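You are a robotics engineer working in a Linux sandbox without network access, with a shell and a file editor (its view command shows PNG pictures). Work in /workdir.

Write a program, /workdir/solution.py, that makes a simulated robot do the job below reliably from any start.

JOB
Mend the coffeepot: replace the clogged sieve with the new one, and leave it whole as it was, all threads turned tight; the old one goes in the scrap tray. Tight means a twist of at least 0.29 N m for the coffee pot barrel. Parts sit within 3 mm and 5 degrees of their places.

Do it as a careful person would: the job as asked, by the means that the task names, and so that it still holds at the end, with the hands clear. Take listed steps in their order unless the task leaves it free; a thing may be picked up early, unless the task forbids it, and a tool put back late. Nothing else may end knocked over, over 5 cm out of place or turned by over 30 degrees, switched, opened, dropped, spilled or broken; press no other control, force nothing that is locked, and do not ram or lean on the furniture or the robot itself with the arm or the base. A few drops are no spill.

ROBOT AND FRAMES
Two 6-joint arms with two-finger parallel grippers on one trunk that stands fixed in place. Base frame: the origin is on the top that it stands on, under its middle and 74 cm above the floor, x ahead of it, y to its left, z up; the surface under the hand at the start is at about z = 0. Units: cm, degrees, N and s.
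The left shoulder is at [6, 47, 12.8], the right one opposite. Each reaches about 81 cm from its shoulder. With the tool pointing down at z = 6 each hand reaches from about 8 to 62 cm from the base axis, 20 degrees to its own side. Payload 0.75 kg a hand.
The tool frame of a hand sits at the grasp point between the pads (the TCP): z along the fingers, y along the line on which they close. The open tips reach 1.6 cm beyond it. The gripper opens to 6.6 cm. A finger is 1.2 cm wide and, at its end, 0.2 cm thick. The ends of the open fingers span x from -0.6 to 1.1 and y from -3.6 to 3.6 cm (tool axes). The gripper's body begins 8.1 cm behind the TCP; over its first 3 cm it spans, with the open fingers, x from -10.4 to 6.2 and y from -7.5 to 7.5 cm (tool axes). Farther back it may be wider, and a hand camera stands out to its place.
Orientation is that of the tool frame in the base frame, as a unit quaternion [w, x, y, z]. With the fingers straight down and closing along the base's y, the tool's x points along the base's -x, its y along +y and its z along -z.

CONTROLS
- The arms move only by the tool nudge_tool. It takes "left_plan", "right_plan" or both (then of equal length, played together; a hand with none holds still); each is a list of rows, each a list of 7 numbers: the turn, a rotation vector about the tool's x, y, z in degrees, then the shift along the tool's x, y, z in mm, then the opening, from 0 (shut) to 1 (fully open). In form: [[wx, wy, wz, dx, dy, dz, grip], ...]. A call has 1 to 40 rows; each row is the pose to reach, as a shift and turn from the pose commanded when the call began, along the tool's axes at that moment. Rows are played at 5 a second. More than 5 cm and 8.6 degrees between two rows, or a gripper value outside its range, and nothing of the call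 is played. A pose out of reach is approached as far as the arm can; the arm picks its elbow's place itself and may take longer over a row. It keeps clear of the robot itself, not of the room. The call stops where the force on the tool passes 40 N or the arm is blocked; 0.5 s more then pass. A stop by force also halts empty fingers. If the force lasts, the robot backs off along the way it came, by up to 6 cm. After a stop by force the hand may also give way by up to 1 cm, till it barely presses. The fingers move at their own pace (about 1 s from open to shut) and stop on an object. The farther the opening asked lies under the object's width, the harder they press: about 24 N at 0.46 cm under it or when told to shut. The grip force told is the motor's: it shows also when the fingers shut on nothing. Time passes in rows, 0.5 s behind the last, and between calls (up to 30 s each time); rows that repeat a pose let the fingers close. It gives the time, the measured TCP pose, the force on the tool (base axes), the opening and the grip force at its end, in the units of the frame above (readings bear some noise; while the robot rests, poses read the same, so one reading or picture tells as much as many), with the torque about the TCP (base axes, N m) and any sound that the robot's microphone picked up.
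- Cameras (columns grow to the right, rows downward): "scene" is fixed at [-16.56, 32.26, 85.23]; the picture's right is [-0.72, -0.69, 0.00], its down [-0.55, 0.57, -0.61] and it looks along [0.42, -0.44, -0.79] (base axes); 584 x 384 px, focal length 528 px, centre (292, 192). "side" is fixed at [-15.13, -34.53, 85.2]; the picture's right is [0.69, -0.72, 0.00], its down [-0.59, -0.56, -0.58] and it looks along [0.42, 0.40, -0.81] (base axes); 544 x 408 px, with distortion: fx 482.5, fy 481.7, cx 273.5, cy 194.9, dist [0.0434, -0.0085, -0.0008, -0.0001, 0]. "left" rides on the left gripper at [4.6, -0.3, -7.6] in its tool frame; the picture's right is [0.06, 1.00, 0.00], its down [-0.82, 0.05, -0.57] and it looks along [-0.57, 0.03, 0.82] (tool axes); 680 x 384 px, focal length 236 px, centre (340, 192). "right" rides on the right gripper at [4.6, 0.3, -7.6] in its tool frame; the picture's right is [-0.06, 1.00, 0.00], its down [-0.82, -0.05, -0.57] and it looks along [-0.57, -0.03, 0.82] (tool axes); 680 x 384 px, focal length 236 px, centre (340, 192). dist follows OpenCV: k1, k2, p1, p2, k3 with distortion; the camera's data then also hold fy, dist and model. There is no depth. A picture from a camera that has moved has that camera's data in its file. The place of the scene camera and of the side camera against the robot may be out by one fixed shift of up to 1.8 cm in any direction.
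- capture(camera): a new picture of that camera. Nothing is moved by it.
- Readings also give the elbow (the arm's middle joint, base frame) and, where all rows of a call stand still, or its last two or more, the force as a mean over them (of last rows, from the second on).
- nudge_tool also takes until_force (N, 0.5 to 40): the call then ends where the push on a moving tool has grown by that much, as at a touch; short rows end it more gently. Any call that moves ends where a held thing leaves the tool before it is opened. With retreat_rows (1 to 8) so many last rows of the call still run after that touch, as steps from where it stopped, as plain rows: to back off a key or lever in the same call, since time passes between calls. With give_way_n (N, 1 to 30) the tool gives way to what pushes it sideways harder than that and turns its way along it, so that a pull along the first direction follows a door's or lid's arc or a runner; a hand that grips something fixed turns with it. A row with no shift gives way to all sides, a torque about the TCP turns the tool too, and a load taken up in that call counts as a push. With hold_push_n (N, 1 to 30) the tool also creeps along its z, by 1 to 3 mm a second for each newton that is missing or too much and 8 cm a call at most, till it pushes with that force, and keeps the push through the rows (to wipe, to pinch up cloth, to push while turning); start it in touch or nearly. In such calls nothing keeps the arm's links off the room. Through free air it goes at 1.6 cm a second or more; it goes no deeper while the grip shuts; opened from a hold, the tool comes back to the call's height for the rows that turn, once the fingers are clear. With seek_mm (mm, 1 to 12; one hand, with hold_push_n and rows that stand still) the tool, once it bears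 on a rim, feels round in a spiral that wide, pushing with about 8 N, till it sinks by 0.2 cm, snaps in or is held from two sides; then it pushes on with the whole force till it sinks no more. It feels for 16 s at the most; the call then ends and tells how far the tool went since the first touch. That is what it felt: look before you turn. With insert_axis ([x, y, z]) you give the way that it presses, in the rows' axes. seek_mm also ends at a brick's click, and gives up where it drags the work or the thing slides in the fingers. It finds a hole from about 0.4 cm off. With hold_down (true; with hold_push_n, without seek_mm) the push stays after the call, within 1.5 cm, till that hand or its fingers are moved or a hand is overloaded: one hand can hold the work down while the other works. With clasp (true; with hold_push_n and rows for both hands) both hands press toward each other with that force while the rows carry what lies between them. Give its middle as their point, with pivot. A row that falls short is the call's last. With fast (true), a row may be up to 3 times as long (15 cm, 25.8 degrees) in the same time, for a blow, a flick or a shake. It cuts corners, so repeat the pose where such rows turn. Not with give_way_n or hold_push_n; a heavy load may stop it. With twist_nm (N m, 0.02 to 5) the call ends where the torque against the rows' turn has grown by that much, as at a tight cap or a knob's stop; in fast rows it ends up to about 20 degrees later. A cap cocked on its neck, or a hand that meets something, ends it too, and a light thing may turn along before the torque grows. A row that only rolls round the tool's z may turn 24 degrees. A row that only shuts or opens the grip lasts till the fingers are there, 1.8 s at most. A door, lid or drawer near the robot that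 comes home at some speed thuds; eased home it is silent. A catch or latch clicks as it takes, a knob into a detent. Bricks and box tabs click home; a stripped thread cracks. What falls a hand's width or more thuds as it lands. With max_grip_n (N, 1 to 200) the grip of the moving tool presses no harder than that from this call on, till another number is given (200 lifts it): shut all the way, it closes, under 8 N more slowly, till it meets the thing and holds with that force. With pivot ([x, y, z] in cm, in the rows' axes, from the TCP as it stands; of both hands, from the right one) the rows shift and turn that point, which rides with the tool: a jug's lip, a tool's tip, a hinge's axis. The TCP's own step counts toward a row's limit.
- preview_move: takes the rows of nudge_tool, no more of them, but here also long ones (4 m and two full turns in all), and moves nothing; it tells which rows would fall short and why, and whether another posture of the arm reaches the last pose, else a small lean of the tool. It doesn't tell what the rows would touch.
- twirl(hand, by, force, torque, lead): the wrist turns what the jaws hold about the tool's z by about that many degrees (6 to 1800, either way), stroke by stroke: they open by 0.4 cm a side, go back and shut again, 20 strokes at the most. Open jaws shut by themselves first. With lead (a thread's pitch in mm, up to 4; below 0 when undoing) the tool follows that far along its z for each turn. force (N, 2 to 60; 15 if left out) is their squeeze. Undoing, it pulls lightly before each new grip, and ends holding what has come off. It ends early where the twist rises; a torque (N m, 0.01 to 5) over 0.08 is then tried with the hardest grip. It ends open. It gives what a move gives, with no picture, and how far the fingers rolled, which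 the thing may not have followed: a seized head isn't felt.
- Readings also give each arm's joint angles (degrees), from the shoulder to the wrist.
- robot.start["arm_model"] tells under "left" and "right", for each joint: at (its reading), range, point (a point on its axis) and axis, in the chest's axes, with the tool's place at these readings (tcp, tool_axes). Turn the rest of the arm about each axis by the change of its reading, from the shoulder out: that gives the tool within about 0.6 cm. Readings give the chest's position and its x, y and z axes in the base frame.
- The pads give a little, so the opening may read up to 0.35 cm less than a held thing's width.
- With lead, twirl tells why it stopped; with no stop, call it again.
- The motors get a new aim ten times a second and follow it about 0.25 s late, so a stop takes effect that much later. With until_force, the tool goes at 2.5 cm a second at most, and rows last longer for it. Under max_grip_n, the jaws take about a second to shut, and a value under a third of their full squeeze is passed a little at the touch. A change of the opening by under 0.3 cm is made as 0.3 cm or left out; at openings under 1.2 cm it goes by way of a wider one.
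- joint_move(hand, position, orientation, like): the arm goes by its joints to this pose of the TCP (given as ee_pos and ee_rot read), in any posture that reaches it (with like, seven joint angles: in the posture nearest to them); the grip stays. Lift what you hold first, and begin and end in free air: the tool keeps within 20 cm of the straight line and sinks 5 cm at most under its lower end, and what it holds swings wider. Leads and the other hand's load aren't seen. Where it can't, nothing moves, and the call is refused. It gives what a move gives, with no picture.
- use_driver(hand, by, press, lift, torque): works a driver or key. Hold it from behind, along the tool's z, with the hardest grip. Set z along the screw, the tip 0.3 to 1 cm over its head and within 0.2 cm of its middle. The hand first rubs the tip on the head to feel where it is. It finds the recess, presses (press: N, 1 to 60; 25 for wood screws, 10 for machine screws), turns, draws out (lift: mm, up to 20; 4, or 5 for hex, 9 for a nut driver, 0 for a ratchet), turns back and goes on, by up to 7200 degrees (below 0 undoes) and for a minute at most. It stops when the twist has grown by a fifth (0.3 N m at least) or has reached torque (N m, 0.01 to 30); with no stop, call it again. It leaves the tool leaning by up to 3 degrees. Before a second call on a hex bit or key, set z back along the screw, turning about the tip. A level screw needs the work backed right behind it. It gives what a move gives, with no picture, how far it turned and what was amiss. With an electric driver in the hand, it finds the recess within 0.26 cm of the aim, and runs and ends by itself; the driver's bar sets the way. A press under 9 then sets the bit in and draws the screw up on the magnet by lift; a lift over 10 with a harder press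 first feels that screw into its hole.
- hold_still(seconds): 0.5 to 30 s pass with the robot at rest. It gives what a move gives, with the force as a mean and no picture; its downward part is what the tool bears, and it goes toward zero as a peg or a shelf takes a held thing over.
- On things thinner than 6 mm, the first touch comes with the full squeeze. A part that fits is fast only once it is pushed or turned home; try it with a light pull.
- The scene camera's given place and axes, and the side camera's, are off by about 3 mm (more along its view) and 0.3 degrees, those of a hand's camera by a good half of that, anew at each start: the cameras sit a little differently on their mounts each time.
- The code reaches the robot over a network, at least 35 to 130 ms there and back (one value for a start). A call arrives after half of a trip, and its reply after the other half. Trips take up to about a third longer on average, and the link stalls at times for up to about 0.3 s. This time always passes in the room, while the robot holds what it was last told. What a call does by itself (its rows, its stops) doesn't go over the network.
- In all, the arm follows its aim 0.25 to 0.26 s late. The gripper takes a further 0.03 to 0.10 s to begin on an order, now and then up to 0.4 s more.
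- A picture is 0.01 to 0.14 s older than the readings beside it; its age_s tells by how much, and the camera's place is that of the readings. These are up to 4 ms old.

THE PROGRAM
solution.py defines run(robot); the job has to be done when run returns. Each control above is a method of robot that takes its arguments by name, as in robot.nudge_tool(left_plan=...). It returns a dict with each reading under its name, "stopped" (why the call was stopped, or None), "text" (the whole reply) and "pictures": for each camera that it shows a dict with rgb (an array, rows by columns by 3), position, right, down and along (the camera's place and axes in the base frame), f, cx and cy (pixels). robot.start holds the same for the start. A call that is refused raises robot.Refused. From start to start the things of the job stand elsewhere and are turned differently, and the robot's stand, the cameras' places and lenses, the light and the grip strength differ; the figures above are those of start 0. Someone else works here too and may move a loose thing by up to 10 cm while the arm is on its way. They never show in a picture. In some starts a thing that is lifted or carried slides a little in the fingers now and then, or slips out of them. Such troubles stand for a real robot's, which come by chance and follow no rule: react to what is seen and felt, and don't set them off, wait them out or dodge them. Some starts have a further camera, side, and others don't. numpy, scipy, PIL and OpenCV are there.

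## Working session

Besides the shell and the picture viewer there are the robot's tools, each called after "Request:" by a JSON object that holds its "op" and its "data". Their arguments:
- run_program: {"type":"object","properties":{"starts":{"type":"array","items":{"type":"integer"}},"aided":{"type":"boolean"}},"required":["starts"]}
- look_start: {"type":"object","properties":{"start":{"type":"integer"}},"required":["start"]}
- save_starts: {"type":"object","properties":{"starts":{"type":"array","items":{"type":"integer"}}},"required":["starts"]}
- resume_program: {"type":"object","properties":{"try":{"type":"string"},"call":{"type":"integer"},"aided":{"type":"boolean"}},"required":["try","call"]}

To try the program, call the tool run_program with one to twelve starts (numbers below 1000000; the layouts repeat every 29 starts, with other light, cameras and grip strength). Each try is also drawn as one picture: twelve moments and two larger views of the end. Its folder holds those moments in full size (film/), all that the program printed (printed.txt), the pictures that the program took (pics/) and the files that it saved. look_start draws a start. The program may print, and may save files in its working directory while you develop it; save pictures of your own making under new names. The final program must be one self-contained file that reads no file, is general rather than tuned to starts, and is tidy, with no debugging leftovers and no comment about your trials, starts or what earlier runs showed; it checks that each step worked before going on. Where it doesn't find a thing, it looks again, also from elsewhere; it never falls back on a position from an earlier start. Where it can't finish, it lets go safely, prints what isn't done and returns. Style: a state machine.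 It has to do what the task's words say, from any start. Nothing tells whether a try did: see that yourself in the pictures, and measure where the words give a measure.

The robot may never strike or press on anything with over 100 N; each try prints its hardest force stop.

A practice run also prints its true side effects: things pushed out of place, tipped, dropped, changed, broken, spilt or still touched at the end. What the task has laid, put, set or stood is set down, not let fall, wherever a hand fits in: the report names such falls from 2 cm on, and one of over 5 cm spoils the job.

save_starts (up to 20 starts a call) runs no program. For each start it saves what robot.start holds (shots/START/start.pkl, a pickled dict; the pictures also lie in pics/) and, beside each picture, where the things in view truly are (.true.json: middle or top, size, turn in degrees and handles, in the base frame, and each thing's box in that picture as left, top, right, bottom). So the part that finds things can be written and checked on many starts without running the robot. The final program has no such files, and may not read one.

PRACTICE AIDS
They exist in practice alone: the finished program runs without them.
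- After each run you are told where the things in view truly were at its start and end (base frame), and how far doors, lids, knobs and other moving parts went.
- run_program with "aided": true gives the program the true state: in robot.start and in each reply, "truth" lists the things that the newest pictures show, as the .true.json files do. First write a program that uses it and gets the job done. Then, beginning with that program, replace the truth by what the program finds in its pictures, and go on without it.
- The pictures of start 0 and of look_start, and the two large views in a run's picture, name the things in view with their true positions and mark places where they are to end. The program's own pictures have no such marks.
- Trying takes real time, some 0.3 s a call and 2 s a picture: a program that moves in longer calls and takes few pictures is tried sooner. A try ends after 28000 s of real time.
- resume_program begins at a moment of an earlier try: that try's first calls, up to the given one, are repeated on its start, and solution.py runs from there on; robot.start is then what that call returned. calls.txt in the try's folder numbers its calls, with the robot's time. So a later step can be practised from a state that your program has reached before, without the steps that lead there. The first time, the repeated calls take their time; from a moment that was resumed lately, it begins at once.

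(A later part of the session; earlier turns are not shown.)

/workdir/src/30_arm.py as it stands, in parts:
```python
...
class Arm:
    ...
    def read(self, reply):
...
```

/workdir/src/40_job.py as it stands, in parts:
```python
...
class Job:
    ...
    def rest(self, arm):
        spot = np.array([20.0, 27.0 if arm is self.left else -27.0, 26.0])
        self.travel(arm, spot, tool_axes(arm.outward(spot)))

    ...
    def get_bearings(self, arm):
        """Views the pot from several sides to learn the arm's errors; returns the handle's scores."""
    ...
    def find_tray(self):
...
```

```bash
cd /workdir && cat src/40_job.py
```

```text
# ---------------------------------------------------------------- the job

WORK_SPOT = np.array([22.5, 2.0, 0.0])
WORK_HANDLE = -105.0
CRUISE = 23.0
PAD = 0.35
PITCH = 0.3
STROKE = 155.0
TIGHT = 0.5
SEEN = 0.3
HAND = np.array([[x, y, -8.1] for x in np.linspace(-10.4, 6.2, 7) for y in np.linspace(-7.5, 7.5, 7)]
                + [[x, side * y, z] for side in (-1, 1) for x, y, z in ((0, 3.6, 1.6), (0, 5, -1.5), (0, 7, -4.5))]
                + [[6, 0, -6.5]])


class Part:
    """A part that is handled; heights count from its foot, seat and rim from the table."""

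    def __init__(self, name, shape, height, grip, width, opening, seat, rim):
        self.name, self.shape, self.height = name, shape, height
        self.grip, self.width, self.opening = grip, width, opening
        self.seat, self.rim = seat, rim
        self.standing = None
        self.in_hand = None


class Job:
    def __init__(self, robot):
        self.left, self.right = Arm(robot, "left"), Arm(robot, "right")
        self.left.arms = self.right.arms = [self.left, self.right]
        self.lid = Part("lid", LID, 4.6, 4.7, 2.0, 5.0, 14.2, 14.8)
        self.tamper = Part("tamper", TAMPER, 7.9, 7.6, 1.9, 3.8, 8.6, 14.8)
        self.barrel = Part("barrel", LONE_BARREL, 6.2, 5.8, 5.9, OPEN, 9.2, 9.5)
        self.old = Part("clogged sieve", SIEVE, 3.1, 2.9, 1.0, 3.0, 8.3, 9.5)
        self.new = Part("new sieve", SIEVE, 3.1, 2.9, 1.0, 3.6, 8.3, 9.5)
        self.parts = [self.lid, self.tamper, self.barrel, self.old, self.new]
        self.inside = [self.old, self.barrel, self.tamper, self.lid]
        self.pot, self.handle, self.home, self.tray = None, None, None, None
        self.landmark = 0

    # -------- moving about

    def travel(self, arm, p, R, height=CRUISE):
        """Up, over and down."""
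        if abs(arm.q[5]) > 100:
            arm.go(flat(arm.p) + UP * max(arm.p[2], min(height, arm.p[2] + 5)))
            arm.roll(0.0)
        if gap(p, arm.p) > 3:
            if arm.p[2] < height - 1:
                arm.go(flat(arm.p) + UP * height)
            if p[2] < height - 1:
                arm.go(flat(p) + UP * height, R)
        arm.go(p, R)

    def rest(self, arm):
        spot = np.array([20.0, 27.0 if arm is self.left else -27.0, 26.0])
        self.travel(arm, spot, tool_axes(arm.outward(spot)))

    def regard(self, arm, point, distance, swerve=0.0, pitch=0.0):
        """Looks at a point from `distance` before the fingers, leaning the hand as reach demands."""
        for lift in range(int(pitch), 65, 5):
            R = tool_axes(arm.outward(point) + swerve, lift)
            if arm.reaches(point - R[:, 2] * distance, R):
                break
        p = point - R[:, 2] * distance
        self.travel(arm, p, R, max(p[2], CRUISE) if gap(p, arm.p) > 12 or arm.p[2] < 20 else p[2])
        return arm.look()

    def obstacles(self, but=None):
        """Upright cylinders that the hands keep clear of: middle, radius and top."""
        found = [(np.zeros(3), 6.0, 5.0), (np.zeros(3), 3.0, 99.0),
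                 (self.pot, 8.7, 10.0), (self.pot, 3.3, 18.8 if self.barrel in self.inside else 11.5)]
        return found + [(part.standing.foot, 3.1, part.standing.foot[2] + part.height)
                        for part in self.parts if part.standing and part is not but]

    def clearance(self, p, R, but=None):
        points = p + HAND @ R.T
        return min(np.maximum(np.linalg.norm((points - middle)[:, :2], axis=1) - radius, points[:, 2] - top).min()
                   for middle, radius, top in self.obstacles(but))

    # -------- finding things

    def pot_shape(self):
        return WHOLE_POT if self.lid in self.inside else OPEN_POT if self.barrel in self.inside else JUG

    def search_pot(self, arm):
        shape = self.pot_shape()
        spots = [np.array([x, y, 0.0]) for y in (1, -7, 9) for x in (25, 17, 34)]
        for spot in spots if self.pot is None else [self.pot] + spots:
            view = self.regard(arm, spot + UP * 12, 19, pitch=15)
            seen = locate(view, shape, spot, reach=14, sigma_z=1.0, sigma_tilt=4)
            if seen.score > SEEN:
                view = self.regard(arm, flat(seen.at(shape.pivot)) + UP * 16, 9, pitch=15)
                seen = locate(view, shape, flat(seen.at(shape.pivot)) - seen.axis * shape.pivot + UP * shape.pivot,
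                              seen.axis, reach=2.5, sigma_z=1.0, sigma_tilt=4)
                if seen.score > SEEN:
                    self.landmark += 1
                    return arm.learn(seen, shape, self.landmark), view
        raise Trouble("the pot is not to be seen")

    def sight_pot(self, arm, view, reach=1.5):
        """The pot in a picture from nearby, or None if it is not where it was."""
        seen = locate(view, self.pot_shape(), self.pot, reach=reach, sigma_z=0.4, sigma_tilt=2.5)
        if seen.score < SEEN:
            return None
        self.pot = flat(seen.at(self.pot_shape().pivot))
        return seen

    def approach_pot(self, arm, height, distance, swerve=0.0, pitch=0.0):
        """Brings the hand's camera before the pot and sights it, searching if it has been moved."""
        for _ in range(2):
            view = self.regard(arm, self.pot + UP * height, distance, swerve, pitch)
            seen = self.sight_pot(arm, view, 3.0)
            if seen:
                return seen, view
            self.pot = flat(self.search_pot(arm)[0].foot)
        raise Trouble("the pot does not show from nearby")

    def get_bearings(self, arm):
        """Views the pot from several sides to learn the arm's errors; returns the handle's scores."""
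        for _ in range(3):
            if arm.calibrate_camera():
                break
            arm.go(arm.p + [-4, 0, 0])
        seen, view = self.search_pot(arm)
        self.pot, scores = flat(seen.at(WHOLE_POT.pivot)), handle_scores(view, seen.foot)
        for swerve, pitch, distance in ((40, 10, 9), (0, 40, 10), (-35, 10, 9), (0, 0, 6.5)):
            seen, view = self.approach_pot(arm, 16, distance, swerve, pitch)
            scores += handle_scores(view, seen.foot)
            self.pot = flat(arm.learn(seen, WHOLE_POT, self.landmark).at(WHOLE_POT.pivot))
        return scores

    def search_part(self, arm, part, near):
        """Looks over the table for a part that stands on it, nearest places first."""
        spots = [np.array([x, y, 0.0]) for x in (18, 32) for y in (-4, 10, 22, 34)]
        for spot in [flat(near)] + sorted(spots, key=lambda spot: gap(spot, near)):
            view = self.regard(arm, spot, CRUISE + 1)
            for middle, radius, top in self.obstacles(part)[3:]:
                view.hide_part(Turned([(radius, z, ANY_EDGE) for z in (0, top)]), flat(middle), UP)
            seen = locate(view, part.shape, spot + UP * 0.5, reach=14, sigma_z=0.6, sigma_tilt=8)
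            if seen.score > SEEN:
                view = self.regard(arm, seen.at(part.grip), 11)
                seen = locate(view, part.shape, seen.foot, seen.axis, reach=2, sigma_z=0.6, sigma_tilt=8)
                if seen.score > SEEN:
                    part.standing = seen
                    return
        raise Trouble(f"the {part.name} is not to be seen")

    def find_tray(self):
        spots = [np.array([x, y, 0.0]) for y in (-21, -13, -30) for x in (24, 15, 33)]
        for spot in spots if self.tray is None else [self.tray] + spots:
            for _ in range(3):
                middle = Ground(self.regard(self.right, spot + heading(self.right.outward(spot)) * 3, CRUISE + 1),
                                spot, 1.2).tray()
                if middle is None:
                    break
                if gap(middle, spot) < 3:
                    self.tray = middle
                    return
                spot = middle
        raise Trouble("the scrap tray is not to be seen")

    def free_spot(self, part):
        """A level, empty place for a part, with room for the hand."""
        arm = self.left
        for middle in ([24, 27, 0], [15, 22, 0], [32, 24, 0], [24, 35, 0]):
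            middle = np.array(middle, float)
            spots = Ground(self.regard(arm, middle + heading(arm.outward(middle)) * 3, 30), middle, 0.4).level_spots()
            costs = [gap(spot, self.pot) - 8 * spot[2] for spot in spots]
            for spot in spots[np.argsort(costs)]:
                if (24 < gap(spot, arm.chain.shoulder) < 46 and spot[0] < 35 and gap(spot, self.pot) > 17
                        and all(gap(spot, at) > radius + 6.3 for at, radius, _ in self.obstacles(part))):
                    return spot
        raise Trouble(f"there is no room to put the {part.name} down")

    # -------- handling parts

    def grasp_pose(self, arm, part, seen, R):
        return seen.at(part.grip) - R[:, 0] * (0.0 if part is self.barrel else PAD)

    def close_on(self, arm, part, seen, R, refresh):
        """Comes down round a part, looking once more just above it, and shuts the fingers."""
        if abs(arm.opening - part.opening) > 0.3:
            arm.grip(part.opening)
        above = 2.3 + part.height - part.grip
        arm.settle(self.grasp_pose(arm, part, seen, R) - R[:, 2] * (above + 0.7), R, 0.25, 0.4)
        seen = refresh(arm.look(), seen)
        if seen is None:
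            raise Trouble(f"the {part.name} is no longer where it was")
        p = self.grasp_pose(arm, part, seen, R)
        if part is self.barrel:
            arm.settle(p - R[:, 2] * above, R, 0.1)
            arm.trim(p - R[:, 2] * (above - 1.1), R)
        arm.go(p - R[:, 2] * 0.3, R, 0.6)
        if (p - arm.p) @ R[:, 2] > 1.1:
            arm.go(p - R[:, 2] * (above + 1), R)
            raise Trouble(f"the fingers do not pass the {part.name}")
        arm.settle(p, R, 0.12)
        arm.grip(0.0)
        if abs(arm.width - part.width) > 0.45:
            arm.grip(part.opening)
            arm.go(p - R[:, 2] * (above + 1), R)
            raise Trouble(f"the fingers did not get the {part.name}")
        part.in_hand = Sighting((seen.foot - arm.p) @ arm.R * [1, 0, 1], seen.axis @ arm.R)

    def grasp_in_pot(self, arm, part):
        def refresh(view, before):
            seen = self.sight_pot(arm, view, 1.0)
            return seen and Sighting(seen.at(seat), UP)

        seat = 8.6 if part is self.barrel else part.seat
        seen, _ = self.approach_pot(arm, seat + part.grip, 7)
        self.landmark += 1
        seen = arm.learn(seen, self.pot_shape(), self.landmark)
        self.pot = flat(seen.at(self.pot_shape().pivot))
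        self.close_on(arm, part, Sighting(seen.at(seat), UP), tool_axes(arm.outward(self.pot)), refresh)

    def grasp_on_table(self, arm, part):
        def refresh(view, before, reach=1.0):
            seen = locate(view, part.shape, before.foot, before.axis, reach=reach, sigma_z=0.4, sigma_tilt=tilt)
            return seen if seen.score > SEEN else None

        tilt = 8 if part is self.new else 2
        seen = refresh(self.regard(arm, part.standing.at(part.grip), 10), part.standing, 3.0)
        if seen is None:
            self.search_part(arm, part, part.standing.foot)
            seen = part.standing
        axis = seen.axis if lean(seen.axis) > 5 else UP
        choices = [swing(UP, axis) @ tool_axes(arm.outward(seen.foot) + swerve)
                   for swerve in (0, 30, -30, 60, -60, 90, -90)]
        R = max(choices, key=lambda R: min(2.0, self.clearance(seen.at(part.grip), R, part)))
        arm.go(seen.at(part.grip) + axis * 9, R)
        self.close_on(arm, part, seen, R, refresh)

    def check_held(self, arm, part):
        if arm.width < part.width - 0.5:
            part.in_hand = None
            raise Trouble(f"the {part.name} slipped out of the fingers")

    def held(self, arm, part):
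        return Sighting(arm.p + arm.R @ part.in_hand.foot, arm.R @ part.in_hand.axis)

    def measure_held(self, arm, part, view):
        """Sees how a part sits in the fingers."""
        self.check_held(arm, part)
        before = self.held(arm, part)
        seen = locate(view, part.shape, before.foot, before.axis, reach=0.7, sigma_z=0.4, sigma_tilt=3)
        if seen.score > SEEN:
            part.in_hand = Sighting((seen.foot - arm.p) @ arm.R, seen.axis @ arm.R)

    def carrying_pose(self, arm, part, foot):
        """The tool's pose that holds a part upright with its foot at a place."""
        R = tool_axes(arm.outward(foot))
        R = swing(R @ part.in_hand.axis, UP) @ R
        return foot - R @ part.in_hand.foot, R

    def lift_out(self, arm, part):
        start, R = arm.p, arm.R
        for rise in np.linspace(0, part.rim - part.seat + 1.8, 2 + int(part.rim - part.seat) // 2)[1:]:
            arm.go(start + UP * rise, R, 0.6)
            self.check_held(arm, part)
        self.inside.remove(part)

    def let_go(self, arm, part):
        arm.grip(part.opening)
        part.in_hand = None
        arm.go(arm.p - arm.R[:, 2] * (3.5 + part.height - part.grip), step=0.8)

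    def set_down(self, arm, part, spot):
        p, R = self.carrying_pose(arm, part, spot)
        self.travel(arm, p + UP * 3, R, max(arm.p[2], 11.5 + part.grip))
        self.measure_held(arm, part, arm.look())
        p, R = self.carrying_pose(arm, part, spot)
        arm.go(p + UP * 1.2, R, 0.6)
        self.check_held(arm, part)
        arm.go(p - UP * 0.3, R, 0.3)
        self.let_go(arm, part)
        part.standing = Sighting(spot, UP)

    def lower_into(self, arm, part, middle):
        """Lowers a held part in short steps on the pot's axis. Tells whether it reached its seat."""
        p, R = self.carrying_pose(arm, part, flat(middle))
        rim, seat = (p[2] + middle[2] + z for z in (part.rim, part.seat))
        arm.settle(flat(p) + UP * (rim + 0.45), R, 0.06, 0.15)
        goal, stalled = arm.p[2], 0
        while stalled < 3 and arm.p[2] > seat - 0.15:
            before = arm.p[2]
            goal = max(before - (0.35 if before > rim - 0.5 or before < seat + 1.5 else 1.2), seat - 0.4)
            arm.trim(flat(p) + UP * goal, R, 0.1)
            self.check_held(arm, part)
            stalled = stalled + 1 if before - arm.p[2] < 0.1 else 0
        return arm.p[2] - seat

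    def insert(self, arm, part):
        p, R = self.carrying_pose(arm, part, self.pot + UP * (part.rim + 3))
        self.travel(arm, p + R[:, 1] * 6, R, max(p[2], 11.5 + part.grip))
        view = arm.look()
        self.measure_held(arm, part, view)
        held = self.held(arm, part)
        view.hide_part(part.shape, held.foot, held.axis)
        seen = self.sight_pot(arm, view, 2.0)
        if seen is None:
            raise Trouble("the pot is no longer where it was")
        middle = seen.at(part.rim) - UP * part.rim
        arm.go(*self.carrying_pose(arm, part, middle + UP * (part.rim + 1.5)), 1.0)
        arm.look()
        short = self.lower_into(arm, part, middle)
        arm.look()
        if short > 0.35:
            raise Trouble(f"the {part.name} does not go in")

    # -------- the pot

    def carry_pot(self, spot, handle):
        """Takes the whole pot by its barrel and puts it down at a spot, the handle toward `handle`."""
        arm = self.left
        swerve = -wrap(handle - self.handle) / 2
        self.approach_pot(arm, 14, 11, swerve, 40)
        yaw = arm.outward(self.pot) + swerve
        first, last = tool_axes(yaw, 45), tool_axes(yaw + wrap(handle - self.handle), 45)
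        if arm.opening < OPEN:
            arm.grip(OPEN)
        arm.settle(self.pot + UP * 12.7 - first[:, 2] * 6, first, 0.2, 0.3)
        seen = self.sight_pot(arm, arm.look(), 1.0)
        if seen is None:
            raise Trouble("the pot is no longer where it was")
        p = seen.at(12.7) - first[:, 0] * PAD
        arm.settle(p - first[:, 2] * 3.5, first, 0.15, 0.3)
        arm.go(p, first, 0.6)
        arm.grip(0.0)
        if abs(arm.width - self.barrel.width) < 0.45:
            height = arm.p[2]
            goal = spot + UP * height + flat(turn([0, 0, wrap(handle - self.handle)]) @ (arm.p - self.pot))
            arm.go(arm.p + UP * 1.5, first, 0.5)
            arm.go(goal + UP * 1.5, last, 0.8)
            arm.go(goal - UP * 0.2, last, 0.3)
            self.pot, self.handle = spot, handle
        arm.grip(OPEN)
        arm.go(arm.p - arm.R[:, 2] * 9, step=1.0)
        self.landmark += 1

    def hold_handle(self):
        arm = self.right
        _, view = self.approach_pot(arm, 9, 16, wrap(self.handle + 180 - arm.outward(self.pot)), 35)
        self.handle = 2.0 * handle_scores(view, self.pot).argmax()
        R = tool_axes(self.handle + 180, 58)
        p = self.pot + heading(self.handle) * 7.1 + UP * 6.3
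        arm.go(p - R[:, 2] * 7, R)
        arm.grip(3.6)
        arm.settle(p - R[:, 2] * 4, R, 0.25, 0.3)
        view = arm.look()
        seen = locate(view, Handle(self.handle), self.pot, reach=1.2, sigma_z=0.4, sigma_tilt=0.01)
        if seen.score < SEEN:
            raise Trouble("the handle does not show")
        arm.settle(p + seen.foot - self.pot, R, 0.12)
        arm.grip(0.0)
        if not 0.8 < arm.width < 1.6:
            self.release_handle()
            raise Trouble("the fingers did not get the handle")

    def release_handle(self):
        arm = self.right
        arm.grip(3.6)
        arm.go(arm.p - arm.R[:, 2] * 7, step=1.0)
        arm.go(arm.p + UP * 8)
        arm.grip(OPEN)

    def regrip_barrel(self, angle):
        arm, p = self.left, self.left.p
        arm.grip(OPEN)
        arm.roll(angle)
        arm.grip(0.0)

    # -------- the states

    def survey(self):
        self.rest(self.left)
        self.handle = 2.0 * self.get_bearings(self.right).argmax()
        self.find_tray()
        self.get_bearings(self.left)
        self.home = (self.pot, self.handle)

    def fetch_pot(self):
        if gap(self.pot, WORK_SPOT) > 2.5 or abs(wrap(self.handle - WORK_HANDLE)) > 25:
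            self.carry_pot(WORK_SPOT, WORK_HANDLE + np.clip(wrap(self.handle - WORK_HANDLE), -15, 15))
        self.search_part(self.left, self.new, np.array([27, 22, 0.0]))

    def take_off(self, part):
        spot = self.free_spot(part)
        self.grasp_in_pot(self.left, part)
        self.lift_out(self.left, part)
        self.set_down(self.left, part, spot)

    def unscrew_barrel(self):
        arm, part = self.left, self.barrel
        spot = self.free_spot(part)
        self.hold_handle()
        self.grasp_in_pot(arm, part)
        for _ in range(3):
            start = arm.q[5]
            arm.roll(STROKE, PITCH * (STROKE - start) / 360, 10)
            if _ < 2:
                self.regrip_barrel(-STROKE)
        arm.look()
        self.lift_out(arm, part)
        arm.look()
        self.set_down(arm, part, spot)
        self.release_handle()

    def scrap_old_sieve(self):
        self.grasp_in_pot(self.right, self.old)
        self.lift_out(self.right, self.old)
        self.set_down(self.right, self.old, self.tray + UP * TRAY_FLOOR)
        self.regard(self.right, self.tray, 14)
        self.rest(self.right)

    def put_in(self, part):
        arm = self.left
        self.grasp_on_table(arm, part)
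        arm.go(arm.p + UP * 2, step=0.6)
        part.standing = None
        self.insert(arm, part)
        if part is self.barrel:
            self.screw_down()
        self.let_go(arm, part)
        self.inside.append(part)
        self.approach_pot(arm, part.seat + part.grip, 6)

    def screw_down(self):
        arm = self.left
        for stroke in range(5):
            if arm.roll(-STROKE, -PITCH * (arm.q[5] + STROKE) / 360, 4, twist_nm=0.15):
                break
            self.regrip_barrel(STROKE)
        for _ in range(12):
            reply = arm.nudge([[0, 0, 1.5, 0, 0, 0]] * 2)
            if reply["left_wrist_torque"][2] >= TIGHT:
                break

    def return_pot(self):
        if gap(self.pot, self.home[0]) > 1.5 or abs(wrap(self.handle - self.home[1])) > 12:
            self.carry_pot(*self.home)
        self.approach_pot(self.left, 16, 9)
        self.rest(self.left)

    def work(self):
        self.survey()
        self.fetch_pot()
        self.take_off(self.lid)
        self.take_off(self.tamper)
        self.unscrew_barrel()
        self.scrap_old_sieve()
        self.put_in(self.new)
        self.hold_handle()
        self.put_in(self.barrel)
        self.release_handle()
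        self.rest(self.right)
        self.put_in(self.tamper)
        self.put_in(self.lid)
        self.return_pot()
```

```bash
cd /workdir && cat dev/log.py dev/main.py mk o py tools/vis.py
```

```text
# ======== dev logging
import pickle, base64, traceback
np.set_printoptions(precision=2,suppress=True,linewidth=250)
OUT=open('out.txt','w');LOG=[];NCALL=[0]
def say(*a): print(*a,file=OUT,flush=True)
SHORT={'coffee pot jug':'jug','coffee pot barrel':'bar','coffee pot lid':'lid','new sieve':'new','clogged sieve':'old'}
def tru(o):
    return ' '.join('%s%s y%d t%d'%(SHORT.get(t['name'],'tam'),t['centre'],t['yaw'],t['tilt']) for t in o.get('truth',[]) if t['name'] in SHORT or 'tamper' in t['name']).replace(', ',',')
class Spy:
    def __init__(s,robot):
        s.r=robot;s.Refused=robot.Refused;s.start=dict(robot.start);s.start.setdefault('arm_model',MODEL);s.truth={}
    def __getattr__(s,n):
        def f(**k):
            NCALL[0]+=1
            o=getattr(s.r,n)(**k);s.last=o
            if n=='capture': s.truth.update({t['name']:t for t in o.get('truth',[])})
            return o
        return f
_call=Arm.call
def call(s,control,**k):
    o=_call(s,control,**k)
    if control!='hold_still':
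        extra=[l for l in o['text'].split('\n') if not l.startswith(('left_','right_','chest','time_s','left joints','right joints','stopped'))]
        import sys
        f=sys._getframe(1);names=[]
        while f and len(names)<6: names.append(f.f_code.co_name);f=f.f_back
        tag='<'.join([n for n in names if n not in('nudge','play','call','step','run','work')][:2])
        opts={a:b for a,b in k.items() if not a.endswith('_plan') and a!='hand'}
        say(NCALL[0],s.side[0],tag,'%.0fs'%o['time_s'],s.p,'z',(s.R[:2,2]*57.3).round(1),'q7 %.0f'%s.q[5],'F',s.force,'Tz',o[s.side+'_wrist_torque'][2],'w',s.width,o[s.side+'_grip_force'],opts or '',o['stopped'] or '',extra or '')
    return o
Arm.call=call
_look=Arm.look
def look(s):
    v=_look(s);v.n=NCALL[0]
    LOG.append(dict(kind='pic',n=v.n,side=s.side,p=s.p,R=s.R,q=s.q,offsets=s.offsets,w=s.width,origin=v.origin,axes=v.axes,f=v.f,truth=s.robot.last.get('truth'),rgb=cv2.imencode('.png',v.rgb)[1],fits=[]))
    v.entry=LOG[-1]
    say(v.n,'PIC',s.side[0],tru(s.robot.last));return v
Arm.look=look
def name_of(shape): return next((k for k,x in globals().items() if x is shape),type(shape).__name__)
_locate=locate
def locate(view,shape,foot,axis=UP,**k):
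    r=_locate(view,shape,foot,axis,**k)
    say('    fit',name_of(shape),r.foot,'ax',(r.axis[:2]*57.3).round(1),'top',r.at(shape.pivot),'sc %.2f'%r.score,'d',r.at(shape.pivot)-foot-axis*shape.pivot,k.get('reach',''))
    if hasattr(view,'entry'): view.entry['fits'].append((name_of(shape),foot,axis,k,r.foot,r.axis,r.score,np.packbits(view.free)))
    return r
_learn=Arm.learn
def learn(s,*a):
    r=_learn(s,*a);say('    dq',s.offsets,'->',r.foot,(r.axis[:2]*57.3).round(1));return r
Arm.learn=learn
def save(): pickle.dump(LOG,open('log.pkl','wb'))
MODEL={'left': {'at': [49.91, 7.99, 0.0, 66.22, 0.04, 106.51, 49.89], 'range': [[-175.0, 175.0], [-104.0, 70.0], [0.0, 0.0], [2.0, 178.0], [-175.0, 175.0], [-105.0, 126.0], [-175.0, 175.0]], 'point': [[6.0, 47.0, -4.8], [6.0, 47.0, 0.0], [6.0, 47.0, 0.0], [12.48, 39.3, 28.89], [24.88, 24.58, 34.33], [31.07, 17.21, 37.05], [30.98, 17.31, 26.58]], 'axis': [[0.0, 0.0, -1.0], [0.765, 0.644, 0.0], [0.0, 0.0, 0.0], [0.765, 0.644, 0.0], [-0.6197, 0.7362, -0.2721], [0.7652, 0.6438, -0.0007], [0.0086, -0.0092, 0.9999]], 'slides': [False, False, False, False, False, False, False], 'tcp': [30.91, 17.4, 17.08], 'tool_axes': [[-1.0, -0.0002, 0.0078], [-0.0002, 1.0, 0.0092], [-0.0078, 0.0092, -0.9999]]}, 'right': {'at': [61.46, 33.62, 0.0, 25.66, 0.01, 121.49, 61.4], 'range': [[-175.0, 175.0], [-104.0, 70.0], [0.0, 0.0], [2.0, 178.0], [-175.0, 175.0], [-105.0, 126.0], [-175.0, 175.0]], 'point': [[6.0, -47.0, -4.8], [6.0, -47.0, 0.0], [6.0, -47.0, 0.0], [16.3, -28.05, 21.69], [24.52, -12.95, 31.9], [28.63, -5.39, 37.01], [28.56, -5.52, 26.54]], 'axis': [[0.0, 0.0, 1.0], [-0.8785, 0.4777, 0.0], [0.0, 0.0, 0.0], [-0.8785, 0.4777, 0.0], [0.4107, 0.7552, 0.5108], [-0.8785, 0.4777, 0.0001], [-0.0065, -0.0117, -0.9999]], 'slides': [False, False, False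, False, False, False, False], 'tcp': [28.5, -5.63, 17.04], 'tool_axes': [[-1.0, -0.0003, 0.0057], [-0.0004, 0.9999, -0.0117], [-0.0057, -0.0117, -0.9999]]}}
def traced(name):
    f=getattr(Job,name)
    def g(s,*a,**k):
        say('==',name,[getattr(x,'name',getattr(x,'side',x if np.size(x)<4 else '')) for x in a],'call',NCALL[0])
        r=f(s,*a,**k)
        if name in('free_spot','lower_into'): say('   ->',r)
        if name in('survey','hold_handle','find_tray'): say('   -> pot',s.pot,'handle',wrap(s.handle),'tray',s.tray)
        if name=='measure_held': say('   -> in hand',a[1].in_hand.foot,(a[1].in_hand.axis[:2]*57.3).round(1))
        return r
    setattr(Job,name,g)
for n in 'survey fetch_pot take_off unscrew_barrel scrap_old_sieve put_in hold_handle release_handle return_pot free_spot find_tray carry_pot insert lower_into set_down measure_held search_part search_pot screw_down close_on'.split(): traced(n)
def run(robot):
    try: Job(Spy(robot)).work()
    except Exception as e: say(traceback.format_exc());print('FAILED',repr(e))
    finally: save()
#!/bin/bash
# mk [dev files]: builds solution.py from src/ plus the given dev files
cd /workdir; cat src/*.py > solution.py; for f in "$@"; do cat dev/$f.py >> solution.py; done; python3 -m py_compile solution.py
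#!/bin/bash
# o run [sed script] [things to drop]
S="${2:-}"; for t in $3; do S="$S; s/ $t\[[^]]*\] y[-0-9]* t[0-9]*//"; done
grep -v '^\(left_\|right_\|chest\|time_s\)' /workdir/runs/$1*/out.txt | sed "$S" | cut -c1-${W:-250}
#!/bin/bash
PYTHONPATH=$PYTHONPATH:/workdir/tools:/workdir exec python3 "$@"
import sys,pickle,json,glob,time
exec(''.join(open('/workdir/src/'+f).read() for f in ['00_head.py','10_shapes.py','20_vision.py']))
from geo import pics,cam,show,load
np.set_printoptions(precision=2,suppress=True,linewidth=200)
def fingers(v,p,R,w):
    for sg in (-1,1):
        P=np.array([[.8,0,1.7],[-.4,0,1.7],[.8,.3,1.7],[-2,.2,-4],[2.1,.2,-4],[2.1,3,-4],[-2,6,-5]])*[1,sg,1]+[0,sg*w/2,0]
        v.hide(p+P@R.T)
def view_of(e):
    c=cam(e);v=View(e['o']['pictures'][e['cam']],c[0],c[1]);fingers(v,e['p'],e['R'],e['o'][e['cam']+'_width']);return v
def start_view(s,h):
    st=pickle.load(open(f'/workdir/shots/{s}/start.pkl','rb'));p=st['pictures'][h]
    v=View(p,np.array(p['position']),Rotation.from_matrix(np.stack([p['right'],p['down'],p['along']],1)).as_matrix())
    fingers(v,np.array(st[h+'_ee_pos']),from_quat(st[h+'_ee_rot']),6.6);return v
def start_truth(s):
    T={}
    for f in glob.glob(f'/workdir/shots/{s}/pics/*.true.json'):
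        j=json.load(open(f));j=j['things'] if isinstance(j,dict) and 'things' in j else j
        for t in j:T[t['name']]=t
    return T
def draw(v,shape,s,size=380,txt=''):
    o=shape.outline(s.foot,s.axis,v.origin,48);u=v.project(s.foot+o.points)
    lo=u.min(0);hi=u.max(0);h=int(max(hi-lo)/2*1.15+6);c=np.round((lo+hi)/2).astype(int)
    M=np.array([[size/(2*h),0,0],[0,size/(2*h),0]]);M[:,2]=size/2-M[0,0]*c
    im=cv2.warpAffine(v.rgb,M,(size,size),flags=cv2.INTER_CUBIC);im=((im/255)**.75*255).astype(np.uint8)
    for q,f in zip(u@M[:,:2].T+M[:,2],v.is_free(u)): cv2.circle(im,(int(round(q[0])),int(round(q[1]))),1,(255,0,0) if f else (0,0,255),-1)
    cv2.putText(im,txt+' %.2f'%s.score,(3,14),0,.5,(255,255,0));return im
```

```bash
cd /workdir && python3 - <<'E'
s=open('src/40_job.py').read()
s=s.replace("""        self.find_tray()
        self.get_bearings(self.left)""","""        self.find_tray()
        self.rest(self.right)
        self.get_bearings(self.left)""")
open('src/40_job.py','w').write(s)
E
./mk log main; ls runs | tail -3
```

```text
020_start0
020_start22
021_start0
```

Request:
{"op": "run_program", "data": {"starts": [0], "aided": true}}

```text
start 0: the program ran to its end; ended at 214 s after 153 calls; force stops 0; side effects: pasado barrel is still touched; pasado jug is still touched; picture: runs/022_start0/film.png
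truly, at the start (base frame, cm): coffee pot jug middle [28.5, 4.3, 4.8], turned -59.0 degrees; new sieve middle [32.5, 19.5, 2.1], turned 23.0 degrees; coffee pot lid middle [28.3, 4.5, 16.5], turned -59.0 degrees; coffee pot barrel middle [28.3, 4.5, 11.7], turned -59.0 degrees; pasado scrap top [18.8, -17.8, 0.4], turned -98.0 degrees; coffee pot leaflet middle [50.7, 1.4, 13.3], turned -88.0 degrees; coffee pot board middle [25.3, 28.9, 0.4], turned -107.0 degrees; scrap tray middle [18.8, -17.8, 0.9], turned -98.0 degrees; blue school t-shirt middle [45.0, 47.4, 3.2], its own corners (two of the hem, then the upper outer ends) [[37.1, 46.9, 0.1], [44.3, 47.8, 0.1], [50.0, 37.6, 0.1], [39.5, 55.1, 0.1]], the middle of its top edge [53.4, 45.2, 0.5], 20% lying open
truly, at the end (base frame, cm): coffee pot jug middle [22.5, 2.4, 4.8], turned -88.0 degrees; new sieve middle [32.5, 19.5, 2.1], turned 23.0 degrees; coffee tamper middle [12.9, 15.7, 4.0], turned -102.0 degrees; coffee pot lid middle [25.1, 24.8, 3.1], turned -69.0 degrees; coffee pot barrel middle [22.5, 2.7, 11.7], turned -88.0 degrees; clogged sieve middle [22.5, 2.7, 9.9], turned -88.0 degrees; pasado scrap top [18.8, -17.8, 0.4], turned -98.0 degrees; scrap tray middle [18.8, -17.8, 0.9], turned -98.0 degrees; coffee pot leaflet middle [50.7, 1.4, 13.3], turned -88.0 degrees; coffee pot board middle [25.3, 28.9, 0.4], turned -107.0 degrees
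FAILED Refused('row 1 steps farther than a row can; nothing moved')
```

```bash
cd /workdir && W=210 ./o 022 '1,/== take_off/d' 'new old jug'
```

```text
== free_spot ['lid'] call 72
73 l go<travel 107s [32.56 18.94 29.74] z [-0.2 -0.1] q7 -2 F [-7.9  6.7 -7.4] Tz -0.04 w 6.59 0.1   
74 l go<travel 109s [25.96 24.79 30.34] z [ 0.6 -0.3] q7 -2 F [ 6.4 -7.1  6.4] Tz 0.0 w 6.59 0.0   
76 PIC l lid[22.4,1.9,16.5] y-88 t0 bar[22.4,1.9,11.7] y-88 t0
   -> [24.  23.8  0.8]
77 l go<travel 113s [22.53  2.13 25.29] z [-0.5  0.9] q7 -2 F [-5.4 16.7 -9.1] Tz 0.1 w 6.59 0.1   
79 PIC l lid[22.4,1.9,16.5] y-88 t0 bar[22.4,1.9,11.7] y-88 t0
    fit WHOLE_POT [22.16  1.51 -0.06] ax [-0.1  0. ] top [22.15  1.51 16.14] sc 0.65 d [-0.35 -0.49 -0.06] 3.0
    dq [ 0.02 -0.13  0.02  1.39 -0.79  1.96] -> [22.14  1.53 -0.05] [-0.  0.]
== close_on ['left', 'lid', <<run_path>.Sighting object at 0x7f123714aac0>, '', <function Job.grasp_in_pot.<locals>.refresh at 0x7f1234f002c0>] call 79
80 l grip<close_on 116s [22.48  2.07 25.31] z [-0.5  0.9] q7 -2 F [-1.2  5.5 -1.7] Tz 0.06 w 5.0 0.0   
81 l go<settle 117s [22.24  1.03 21.79] z [0.1 0.2] q7 -2 F [  6.5 -16.6   6.1] Tz -0.05 w 5.0 0.1   
83 PIC l lid[22.4,1.9,16.5] y-88 t0 bar[22.4,1.9,11.7] y-88 t0
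    fit WHOLE_POT [22.13  1.51 -0.07] ax [-0.   0.1] top [22.12  1.55 16.13] sc 0.63 d [-0.01  0.01 -0.07] 1.0
84 l go<close_on 120s [22.42  1.14 19.01] z [ 0.1 -0.2] q7 -2 F [  5.1 -16.6   4.9] Tz 0.02 w 5.0 0.0   
85 l trim<settle 121s [22.17  1.31 18.82] z [-0.1  0.1] q7 -2 F [  5.9 -16.    4.4] Tz 0.02 w 5.0 0.1   
86 l grip<close_on 122s [22.12  1.3  18.82] z [0.1 0.1] q7 -2 F [  4.7 -14.1   3.2] Tz -0.01 w 1.85 24.0   
87 l go<lift_out 124s [22.1   1.24 21.25] z [ 0.1 -0. ] q7 -2 F [-4.7 15.2 -7.2] Tz 0.01 w 1.85 24.0   
== set_down ['left', 'lid', array([24. , 23.8,  0.8])] call 87
88 l go<travel 127s [24.23 23.55 21.75] z [ 0.4 -0.8] q7 -2 F [ 4.8 -7.   2.3] Tz 0.06 w 1.85 24.1   
89 l go<travel 129s [23.93 23.79  8.23] z [-0.2  0.7] q7 -2 F [ 1.8 -0.1  4. ] Tz 0.02 w 1.85 23.7   
91 PIC l lid[23.8,24.2,5.7] y-70 t1 bar[22.5,2.5,11.7] y-88 t0
== measure_held ['left', 'lid', <<run_path>.View object at 0x7f12370ffe30>] call 91
    fit LID [23.79 24.06  3.56] ax [-1.1  0.5] top [23.75 24.08  5.56] sc 0.52 d [0.01 0.02 0.07] 0.7
   -> in hand [0.17 0.03 4.63] [ 1.9 -0.3]
92 l go<set_down 132s [24.15 23.44  6.53] z [-1.6  1.3] q7 -2 F [-5.3  5.   0.1] Tz -0.04 w 1.85 24.1   
93 l go<set_down 134s [24.28 23.52  5.5 ] z [-1.1  0.8] q7 -3 F [-0.7 -2.4 18.1] Tz -0.06 w 1.85 24.7   
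94 l grip<let_go 135s [24.26 23.55  5.34] z [-1.4  0.9] q7 -3 F [-1.6 -1.5 13.1] Tz -0.04 w 5.0 0.1   
95 l go<let_go 137s [24.4  23.61  8.79] z [-1.3  0.9] q7 -3 F [-1.5 -0.7 -6.8] Tz 0.02 w 5.03 0.0   
== take_off ['tamper'] call 95
== free_spot ['tamper'] call 95
96 l go<travel 140s [26.08 24.55 29.58] z [-0.2  0.5] q7 -2 F [-6.1  5.4 -6.8] Tz -0.02 w 5.03 0.0   
98 PIC l lid[25.1,24.8,3.1] y-69 t0 bar[22.5,2.5,11.7] y-88 t0
   -> [12.8 15.8  0. ]
99 l go<travel 144s [21.94  1.52 22.51] z [-0.4  0.7] q7 -2 F [-4.9 15.6 -7.5] Tz 0.03 w 5.03 0.0   
101 PIC l tam[22.5,2.4,12.6] y-94 t0 lid[25.1,24.8,3.1] y-69 t0 bar[22.5,2.5,11.7] y-88 t0
    fit OPEN_POT [22.33  2.02 -0.12] ax [-0.3  0.7] top [22.25  2.21 14.68] sc 0.64 d [ 0.12  0.66 -0.12] 3.0
    dq [ 0.02 -0.16  0.02  1.4  -0.66  1.95] -> [22.29  2.1  -0.09] [-0.3  0.6]
== close_on ['left', 'tamper', <<run_path>.Sighting object at 0x7f123714ae40>, '', <function Job.grasp_in_pot.<locals>.refresh at 0x7f124cd90ea0>] call 101
102 l grip<close_on 147s [21.94  1.46 22.52] z [-0.5  0.9] q7 -2 F [-5.1 16.5 -6.8] Tz 0.01 w 3.85 0.1   
103 l go<settle 148s [22.62  1.63 19.03] z [0.1 0.2] q7 -2 F [  4.6 -15.8   5.1] Tz -0.03 w 3.85 0.1   
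104 l trim<settle 149s [22.39  1.83 19.52] z [-0.2 -0.3] q7 -2 F [  2.6 -10.1   1. ] Tz 0.01 w 3.85 0.0   
106 PIC l tam[22.5,2.4,12.6] y-94 t0 lid[25.1,24.8,3.1] y-69 t0 bar[22.5,2.5,11.7] y-88 t0
    fit OPEN_POT [22.24  2.1  -0.16] ax [0.1 0.8] top [22.25  2.3  14.64] sc 0.63 d [ 0.03  0.04 -0.16] 1.0
107 l go<close_on 153s [22.31  1.93 16.56] z [ 0.1 -0.2] q7 -2 F [ 0.7 -1.8  4.4] Tz 0.02 w 3.85 0.0   
108 l trim<settle 154s [22.31  1.99 15.87] z [ 0.1 -0.1] q7 -2 F [ 0.7 -3.2  5.3] Tz 0.05 w 3.85 0.1   
109 l grip<close_on 155s [22.29  2.01 15.66] z [-0.   0.2] q7 -2 F [-3.   5.7  0.9] Tz -0.02 w 1.85 24.3   
110 l go<lift_out 157s [22.28  1.97 18.11] z [0.1 0.1] q7 -2 F [ 0.3  0.3 -6.5] Tz -0.03 w 1.85 24.2   
111 l go<lift_out 159s [22.37  2.   19.82] z [-0.   0.1] q7 -2 F [-5.8 13.6 -6.1] Tz 0.0 w 1.85 23.9   
112 l go<lift_out 160s [22.32  2.06 21.64] z [-0.   0.1] q7 -2 F [-5.  15.6 -7.4] Tz -0.02 w 1.85 23.9   
113 l go<lift_out 161s [22.12  2.01 23.59] z [0.2 0.2] q7 -2 F [-5.7 16.  -8.5] Tz -0.05 w 1.85 24.3   
== set_down ['left', 'tamper', array([12.8, 15.8,  0. ])] call 113
114 l go<travel 164s [12.87 15.7  23.91] z [-0.  -0.6] q7 -2 F [ 2.9 -8.4  4.5] Tz -0.02 w 1.85 23.7   
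115 l go<travel 166s [12.91 15.82 10.03] z [0.  0.8] q7 -2 F [ 0.2 -1.   3.5] Tz 0.02 w 1.85 24.6   
117 PIC l tam[13.0,16.1,6.8] y-102 t0 lid[25.1,24.8,3.1] y-69 t0 bar[22.5,2.5,11.7] y-88 t0
== measure_held ['left', 'tamper', <<run_path>.View object at 0x7f12370ffcd0>] call 117
    fit TAMPER [12.89 16.07  2.62] ax [ 0.1 -0.6] top [12.9  16.04  5.62] sc 0.69 d [ 0.03 -0.01 -0.11] 0.7
   -> in hand [0.16 0.03 7.33] [0.2 0.1]
118 l go<set_down 168s [12.77 15.6   8.55] z [0.1 0.1] q7 -2 F [ 0.5 -1.6  3.6] Tz -0.02 w 1.85 23.8   
119 l go<set_down 170s [12.86 15.49  7.23] z [-0.2  0.1] q7 -2 F [-0.1 -1.9  4.7] Tz -0.02 w 1.85 24.0   
120 l grip<let_go 171s [12.88 15.56  7.11] z [-0.2  0.2] q7 -2 F [-0.9 -0.3  4.4] Tz 0.07 w 3.85 0.0   
121 l go<let_go 173s [12.84 15.55 11.12] z [-0.1 -0.1] q7 -2 F [-1.2  0.3 -6.5] Tz 0.06 w 3.85 0.1   
== unscrew_barrel [] call 121
== free_spot ['barrel'] call 121
122 l go<travel 176s [12.78 15.44 29.54] z [-0.   0.2] q7 -2 F [-2.5  7.6 -6.7] Tz 0.0 w 3.85 0.1   
123 l go<travel 179s [26.02 24.5  29.98] z [-0.6  0.2] q7 -2 F [-5.4  5.4 -6.8] Tz -0.01 w 3.85 0.0   
125 PIC l tam[12.9,15.7,4.0] y-102 t0 lid[25.1,24.8,3.1] y-69 t0 bar[22.5,2.5,11.7] y-88 t0
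   -> [30.8 30.6  0.8]
== hold_handle [] call 125
126 r go<travel 183s [22.33 -7.12 21.7 ] z [ 0.2 32.1] q7 -39 F [-3.3 -8.  -2. ] Tz 0.1 w 6.59 0.1   
128 PIC r tam[12.9,15.7,4.0] y-102 t0 lid[25.1,24.8,3.1] y-69 t0 bar[22.5,2.5,11.7] y-88 t0
    fit OPEN_POT [22.75  2.2  -0.51] ax [0.2 0.9] top [22.81  2.44 14.29] sc 0.47 d [ 0.56  0.14 -0.51] 3.0
129 r go<hold_handle 188s [ 22.71 -10.24  10.08] z [-0.5 48.7] q7 -131 F [0.2 1.9 5.7] Tz -0.12 w 6.59 0.1   
130 r grip<hold_handle 189s [ 22.78 -10.27  10.07] z [-0.2 48.9] q7 -132 F [1.  0.5 4.1] Tz 0.09 w 3.59 0.1   
131 r go<settle 190s [22.75 -8.1   8.62] z [ 0.1 48.8] q7 -137 F [-4.6 -8.5  2.1] Tz 0.12 w 3.59 0.0   
133 PIC r tam[12.9,15.7,4.0] y-102 t0 lid[25.1,24.8,3.1] y-69 t0 bar[22.5,2.5,11.7] y-88 t0
    fit Handle [22.87  1.93 -0.93] ax [0. 0.] top [22.87  1.93 -0.93] sc 0.68 d [ 0.06 -0.51 -0.93] 1.2
134 r go<settle 193s [22.76 -5.13  5.55] z [-0.1 48.7] q7 -145 F [-4.  -7.9  2.6] Tz 0.2 w 3.59 0.1   
135 r grip<hold_handle 195s [22.79 -5.06  5.55] z [ 0.1 48.7] q7 -145 F [-3.2 -8.8  3.3] Tz 0.2 w 1.11 24.2   
   -> pot [22.81  2.44  0.  ] handle -90.0 tray [ 18.8 -18.2   0. ]
136 l go<travel 198s [23.19  2.24 22.95] z [0.5 0.4] q7 -2 F [-5.1 15.  -7.3] Tz 0.01 w 3.85 0.0   
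137 l go<travel 199s [22.89  2.4  21.3 ] z [-0.4  0.8] q7 -2 F [  6.9 -15.7   5.7] Tz 0.03 w 3.85 0.1   
139 PIC l tam[12.9,15.7,4.0] y-102 t0 lid[25.1,24.8,3.1] y-69 t0 bar[22.5,2.6,11.7] y-88 t0
    fit OPEN_POT [22.14  2.25 -0.27] ax [0.2 0.3] top [22.2   2.34 14.53] sc 0.75 d [-0.61 -0.1  -0.27] 3.0
    dq [ 0.02 -0.26  0.1   1.36 -0.61  2.02] -> [22.14  2.33 -0.23] [0.2 0.3]
== close_on ['left', 'barrel', <<run_path>.Sighting object at 0x7f123714ae40>, '', <function Job.grasp_in_pot.<locals>.refresh at 0x7f1234f18860>] call 139
140 l grip<close_on 202s [22.73  2.52 21.39] z [-0.5  0.4] q7 -3 F [  4.7 -14.8   5.2] Tz 0.05 w 6.59 0.0   
141 l go<settle 203s [22.4   2.53 17.33] z [-0.1 -0.2] q7 -2 F [  6.9 -14.8   3.7] Tz 0.02 w 6.59 0.0   
142 l trim<settle 204s [22.19  2.48 17.32] z [-0.  -0.2] q7 -2 F [  5.7 -13.6   3.4] Tz 0.03 w 6.59 0.2   
144 PIC l tam[12.9,15.7,4.0] y-102 t0 lid[25.1,24.8,3.1] y-69 t0 bar[22.5,2.6,11.7] y-88 t0
    fit OPEN_POT [22.22  2.46 -0.25] ax [0.  0.1] top [22.24  2.48 14.55] sc 0.69 d [ 0.04  0.07 -0.25] 1.0
145 l trim<settle 206s [22.13  2.48 16.87] z [-0.  -0.3] q7 -2 F [  5.2 -15.    3.9] Tz 0.01 w 6.59 0.1   
146 l trim<settle 207s [22.13  2.5  16.87] z [ 0.4 -0.2] q7 -2 F [ 2.4 -4.4 -0.3] Tz -0.02 w 6.59 0.0   
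147 l trim<settle 208s [22.09  2.38 16.85] z [ 0.3 -0.5] q7 -2 F [  5.  -12.5   2.1] Tz 0.0 w 6.59 0.0   
148 l trim<settle 208s [22.16  2.4  16.72] z [ 0.3 -0.6] q7 -2 F [  4.8 -15.    3.1] Tz 0.04 w 6.59 0.1   
149 l trim<close_on 210s [22.37  2.38 16.11] z [ 0.5 -1. ] q7 -2 F [  3.6 -11.6   2.7] Tz -0.01 w 6.59 0.1   
150 l go<close_on 211s [22.21  2.41 14.42] z [-0.  -0.2] q7 -2 F [ 0.5 -1.9  4.5] Tz -0.03 w 6.59 0.0   
151 l trim<settle 212s [22.17  2.4  14.08] z [-0.1  0.1] q7 -2 F [0.3 0.1 2.3] Tz 0.03 w 6.59 0.1   
152 l grip<close_on 213s [22.27  2.44 14.05] z [0.1 0.2] q7 -2 F [1.  0.2 7.3] Tz -0.04 w 5.92 23.6   
Traceback (most recent call last):
  File "solution.py", line 1165, in run
    try: Job(Spy(robot)).work()
         ~~~~~~~~~~~~~~~~~~~~^^
  File "solution.py", line 1091, in work
    self.unscrew_barrel()
    ~~~~~~~~~~~~~~~~~~~^^
  File "solution.py", line 1157, in g
    r=f(s,*a,**k)
  File "solution.py", line 1041, in unscrew_barrel
    arm.roll(STROKE, PITCH * (STROKE - start) / 360, 10)
    ~~~~~~~~^^^^^^^^^^^^^^^^^^^^^^^^^^^^^^^^^^^^^^^^^^^^
  File "solution.py", line 578, in roll
    return self.play([self.q + (goal - self.q) * share for share in (0.1, 1)], 2.0, pace, **options)
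           ~~~~~~~~~^^^^^^^^^^^^^^^^^^^^^^^^^^^^^^^^^^^^^^^^^^^^^^^^^^^^^^^^^^^^^^^^^^^^^^^^^^^^^^^^
  File "solution.py", line 520, in play
    stopped = self.nudge([[*rotvec(axes.T @ R), *(10 * (p - origin) @ axes)] for p, R, _ in poses],
              ~~~~~~~~~~^^^^^^^^^^^^^^^^^^^^^^^^^^^^^^^^^^^^^^^^^^^^^^^^^^^^^^^^^^^^^^^^^^^^^^^^^^^
  File "solution.py", line 498, in nudge
    return self.call("nudge_tool", **{self.side + "_plan": plan}, **options)
           ~~~~~~~~~^^^^^^^^^^^^^^^^^^^^^^^^^^^^^^^^^^^^^^^^^^^^^^^^^^^^^^^^
  File "solution.py", line 1122, in call
    o=_call(s,control,**k)
  File "solution.py", line 488, in call
    reply = getattr(self.robot, control)(**arguments)
  File "solution.py", line 1116, in f
    o=getattr(s.r,n)(**k);s.last=o
Refused: row 1 steps farther than a row can; nothing moved
```

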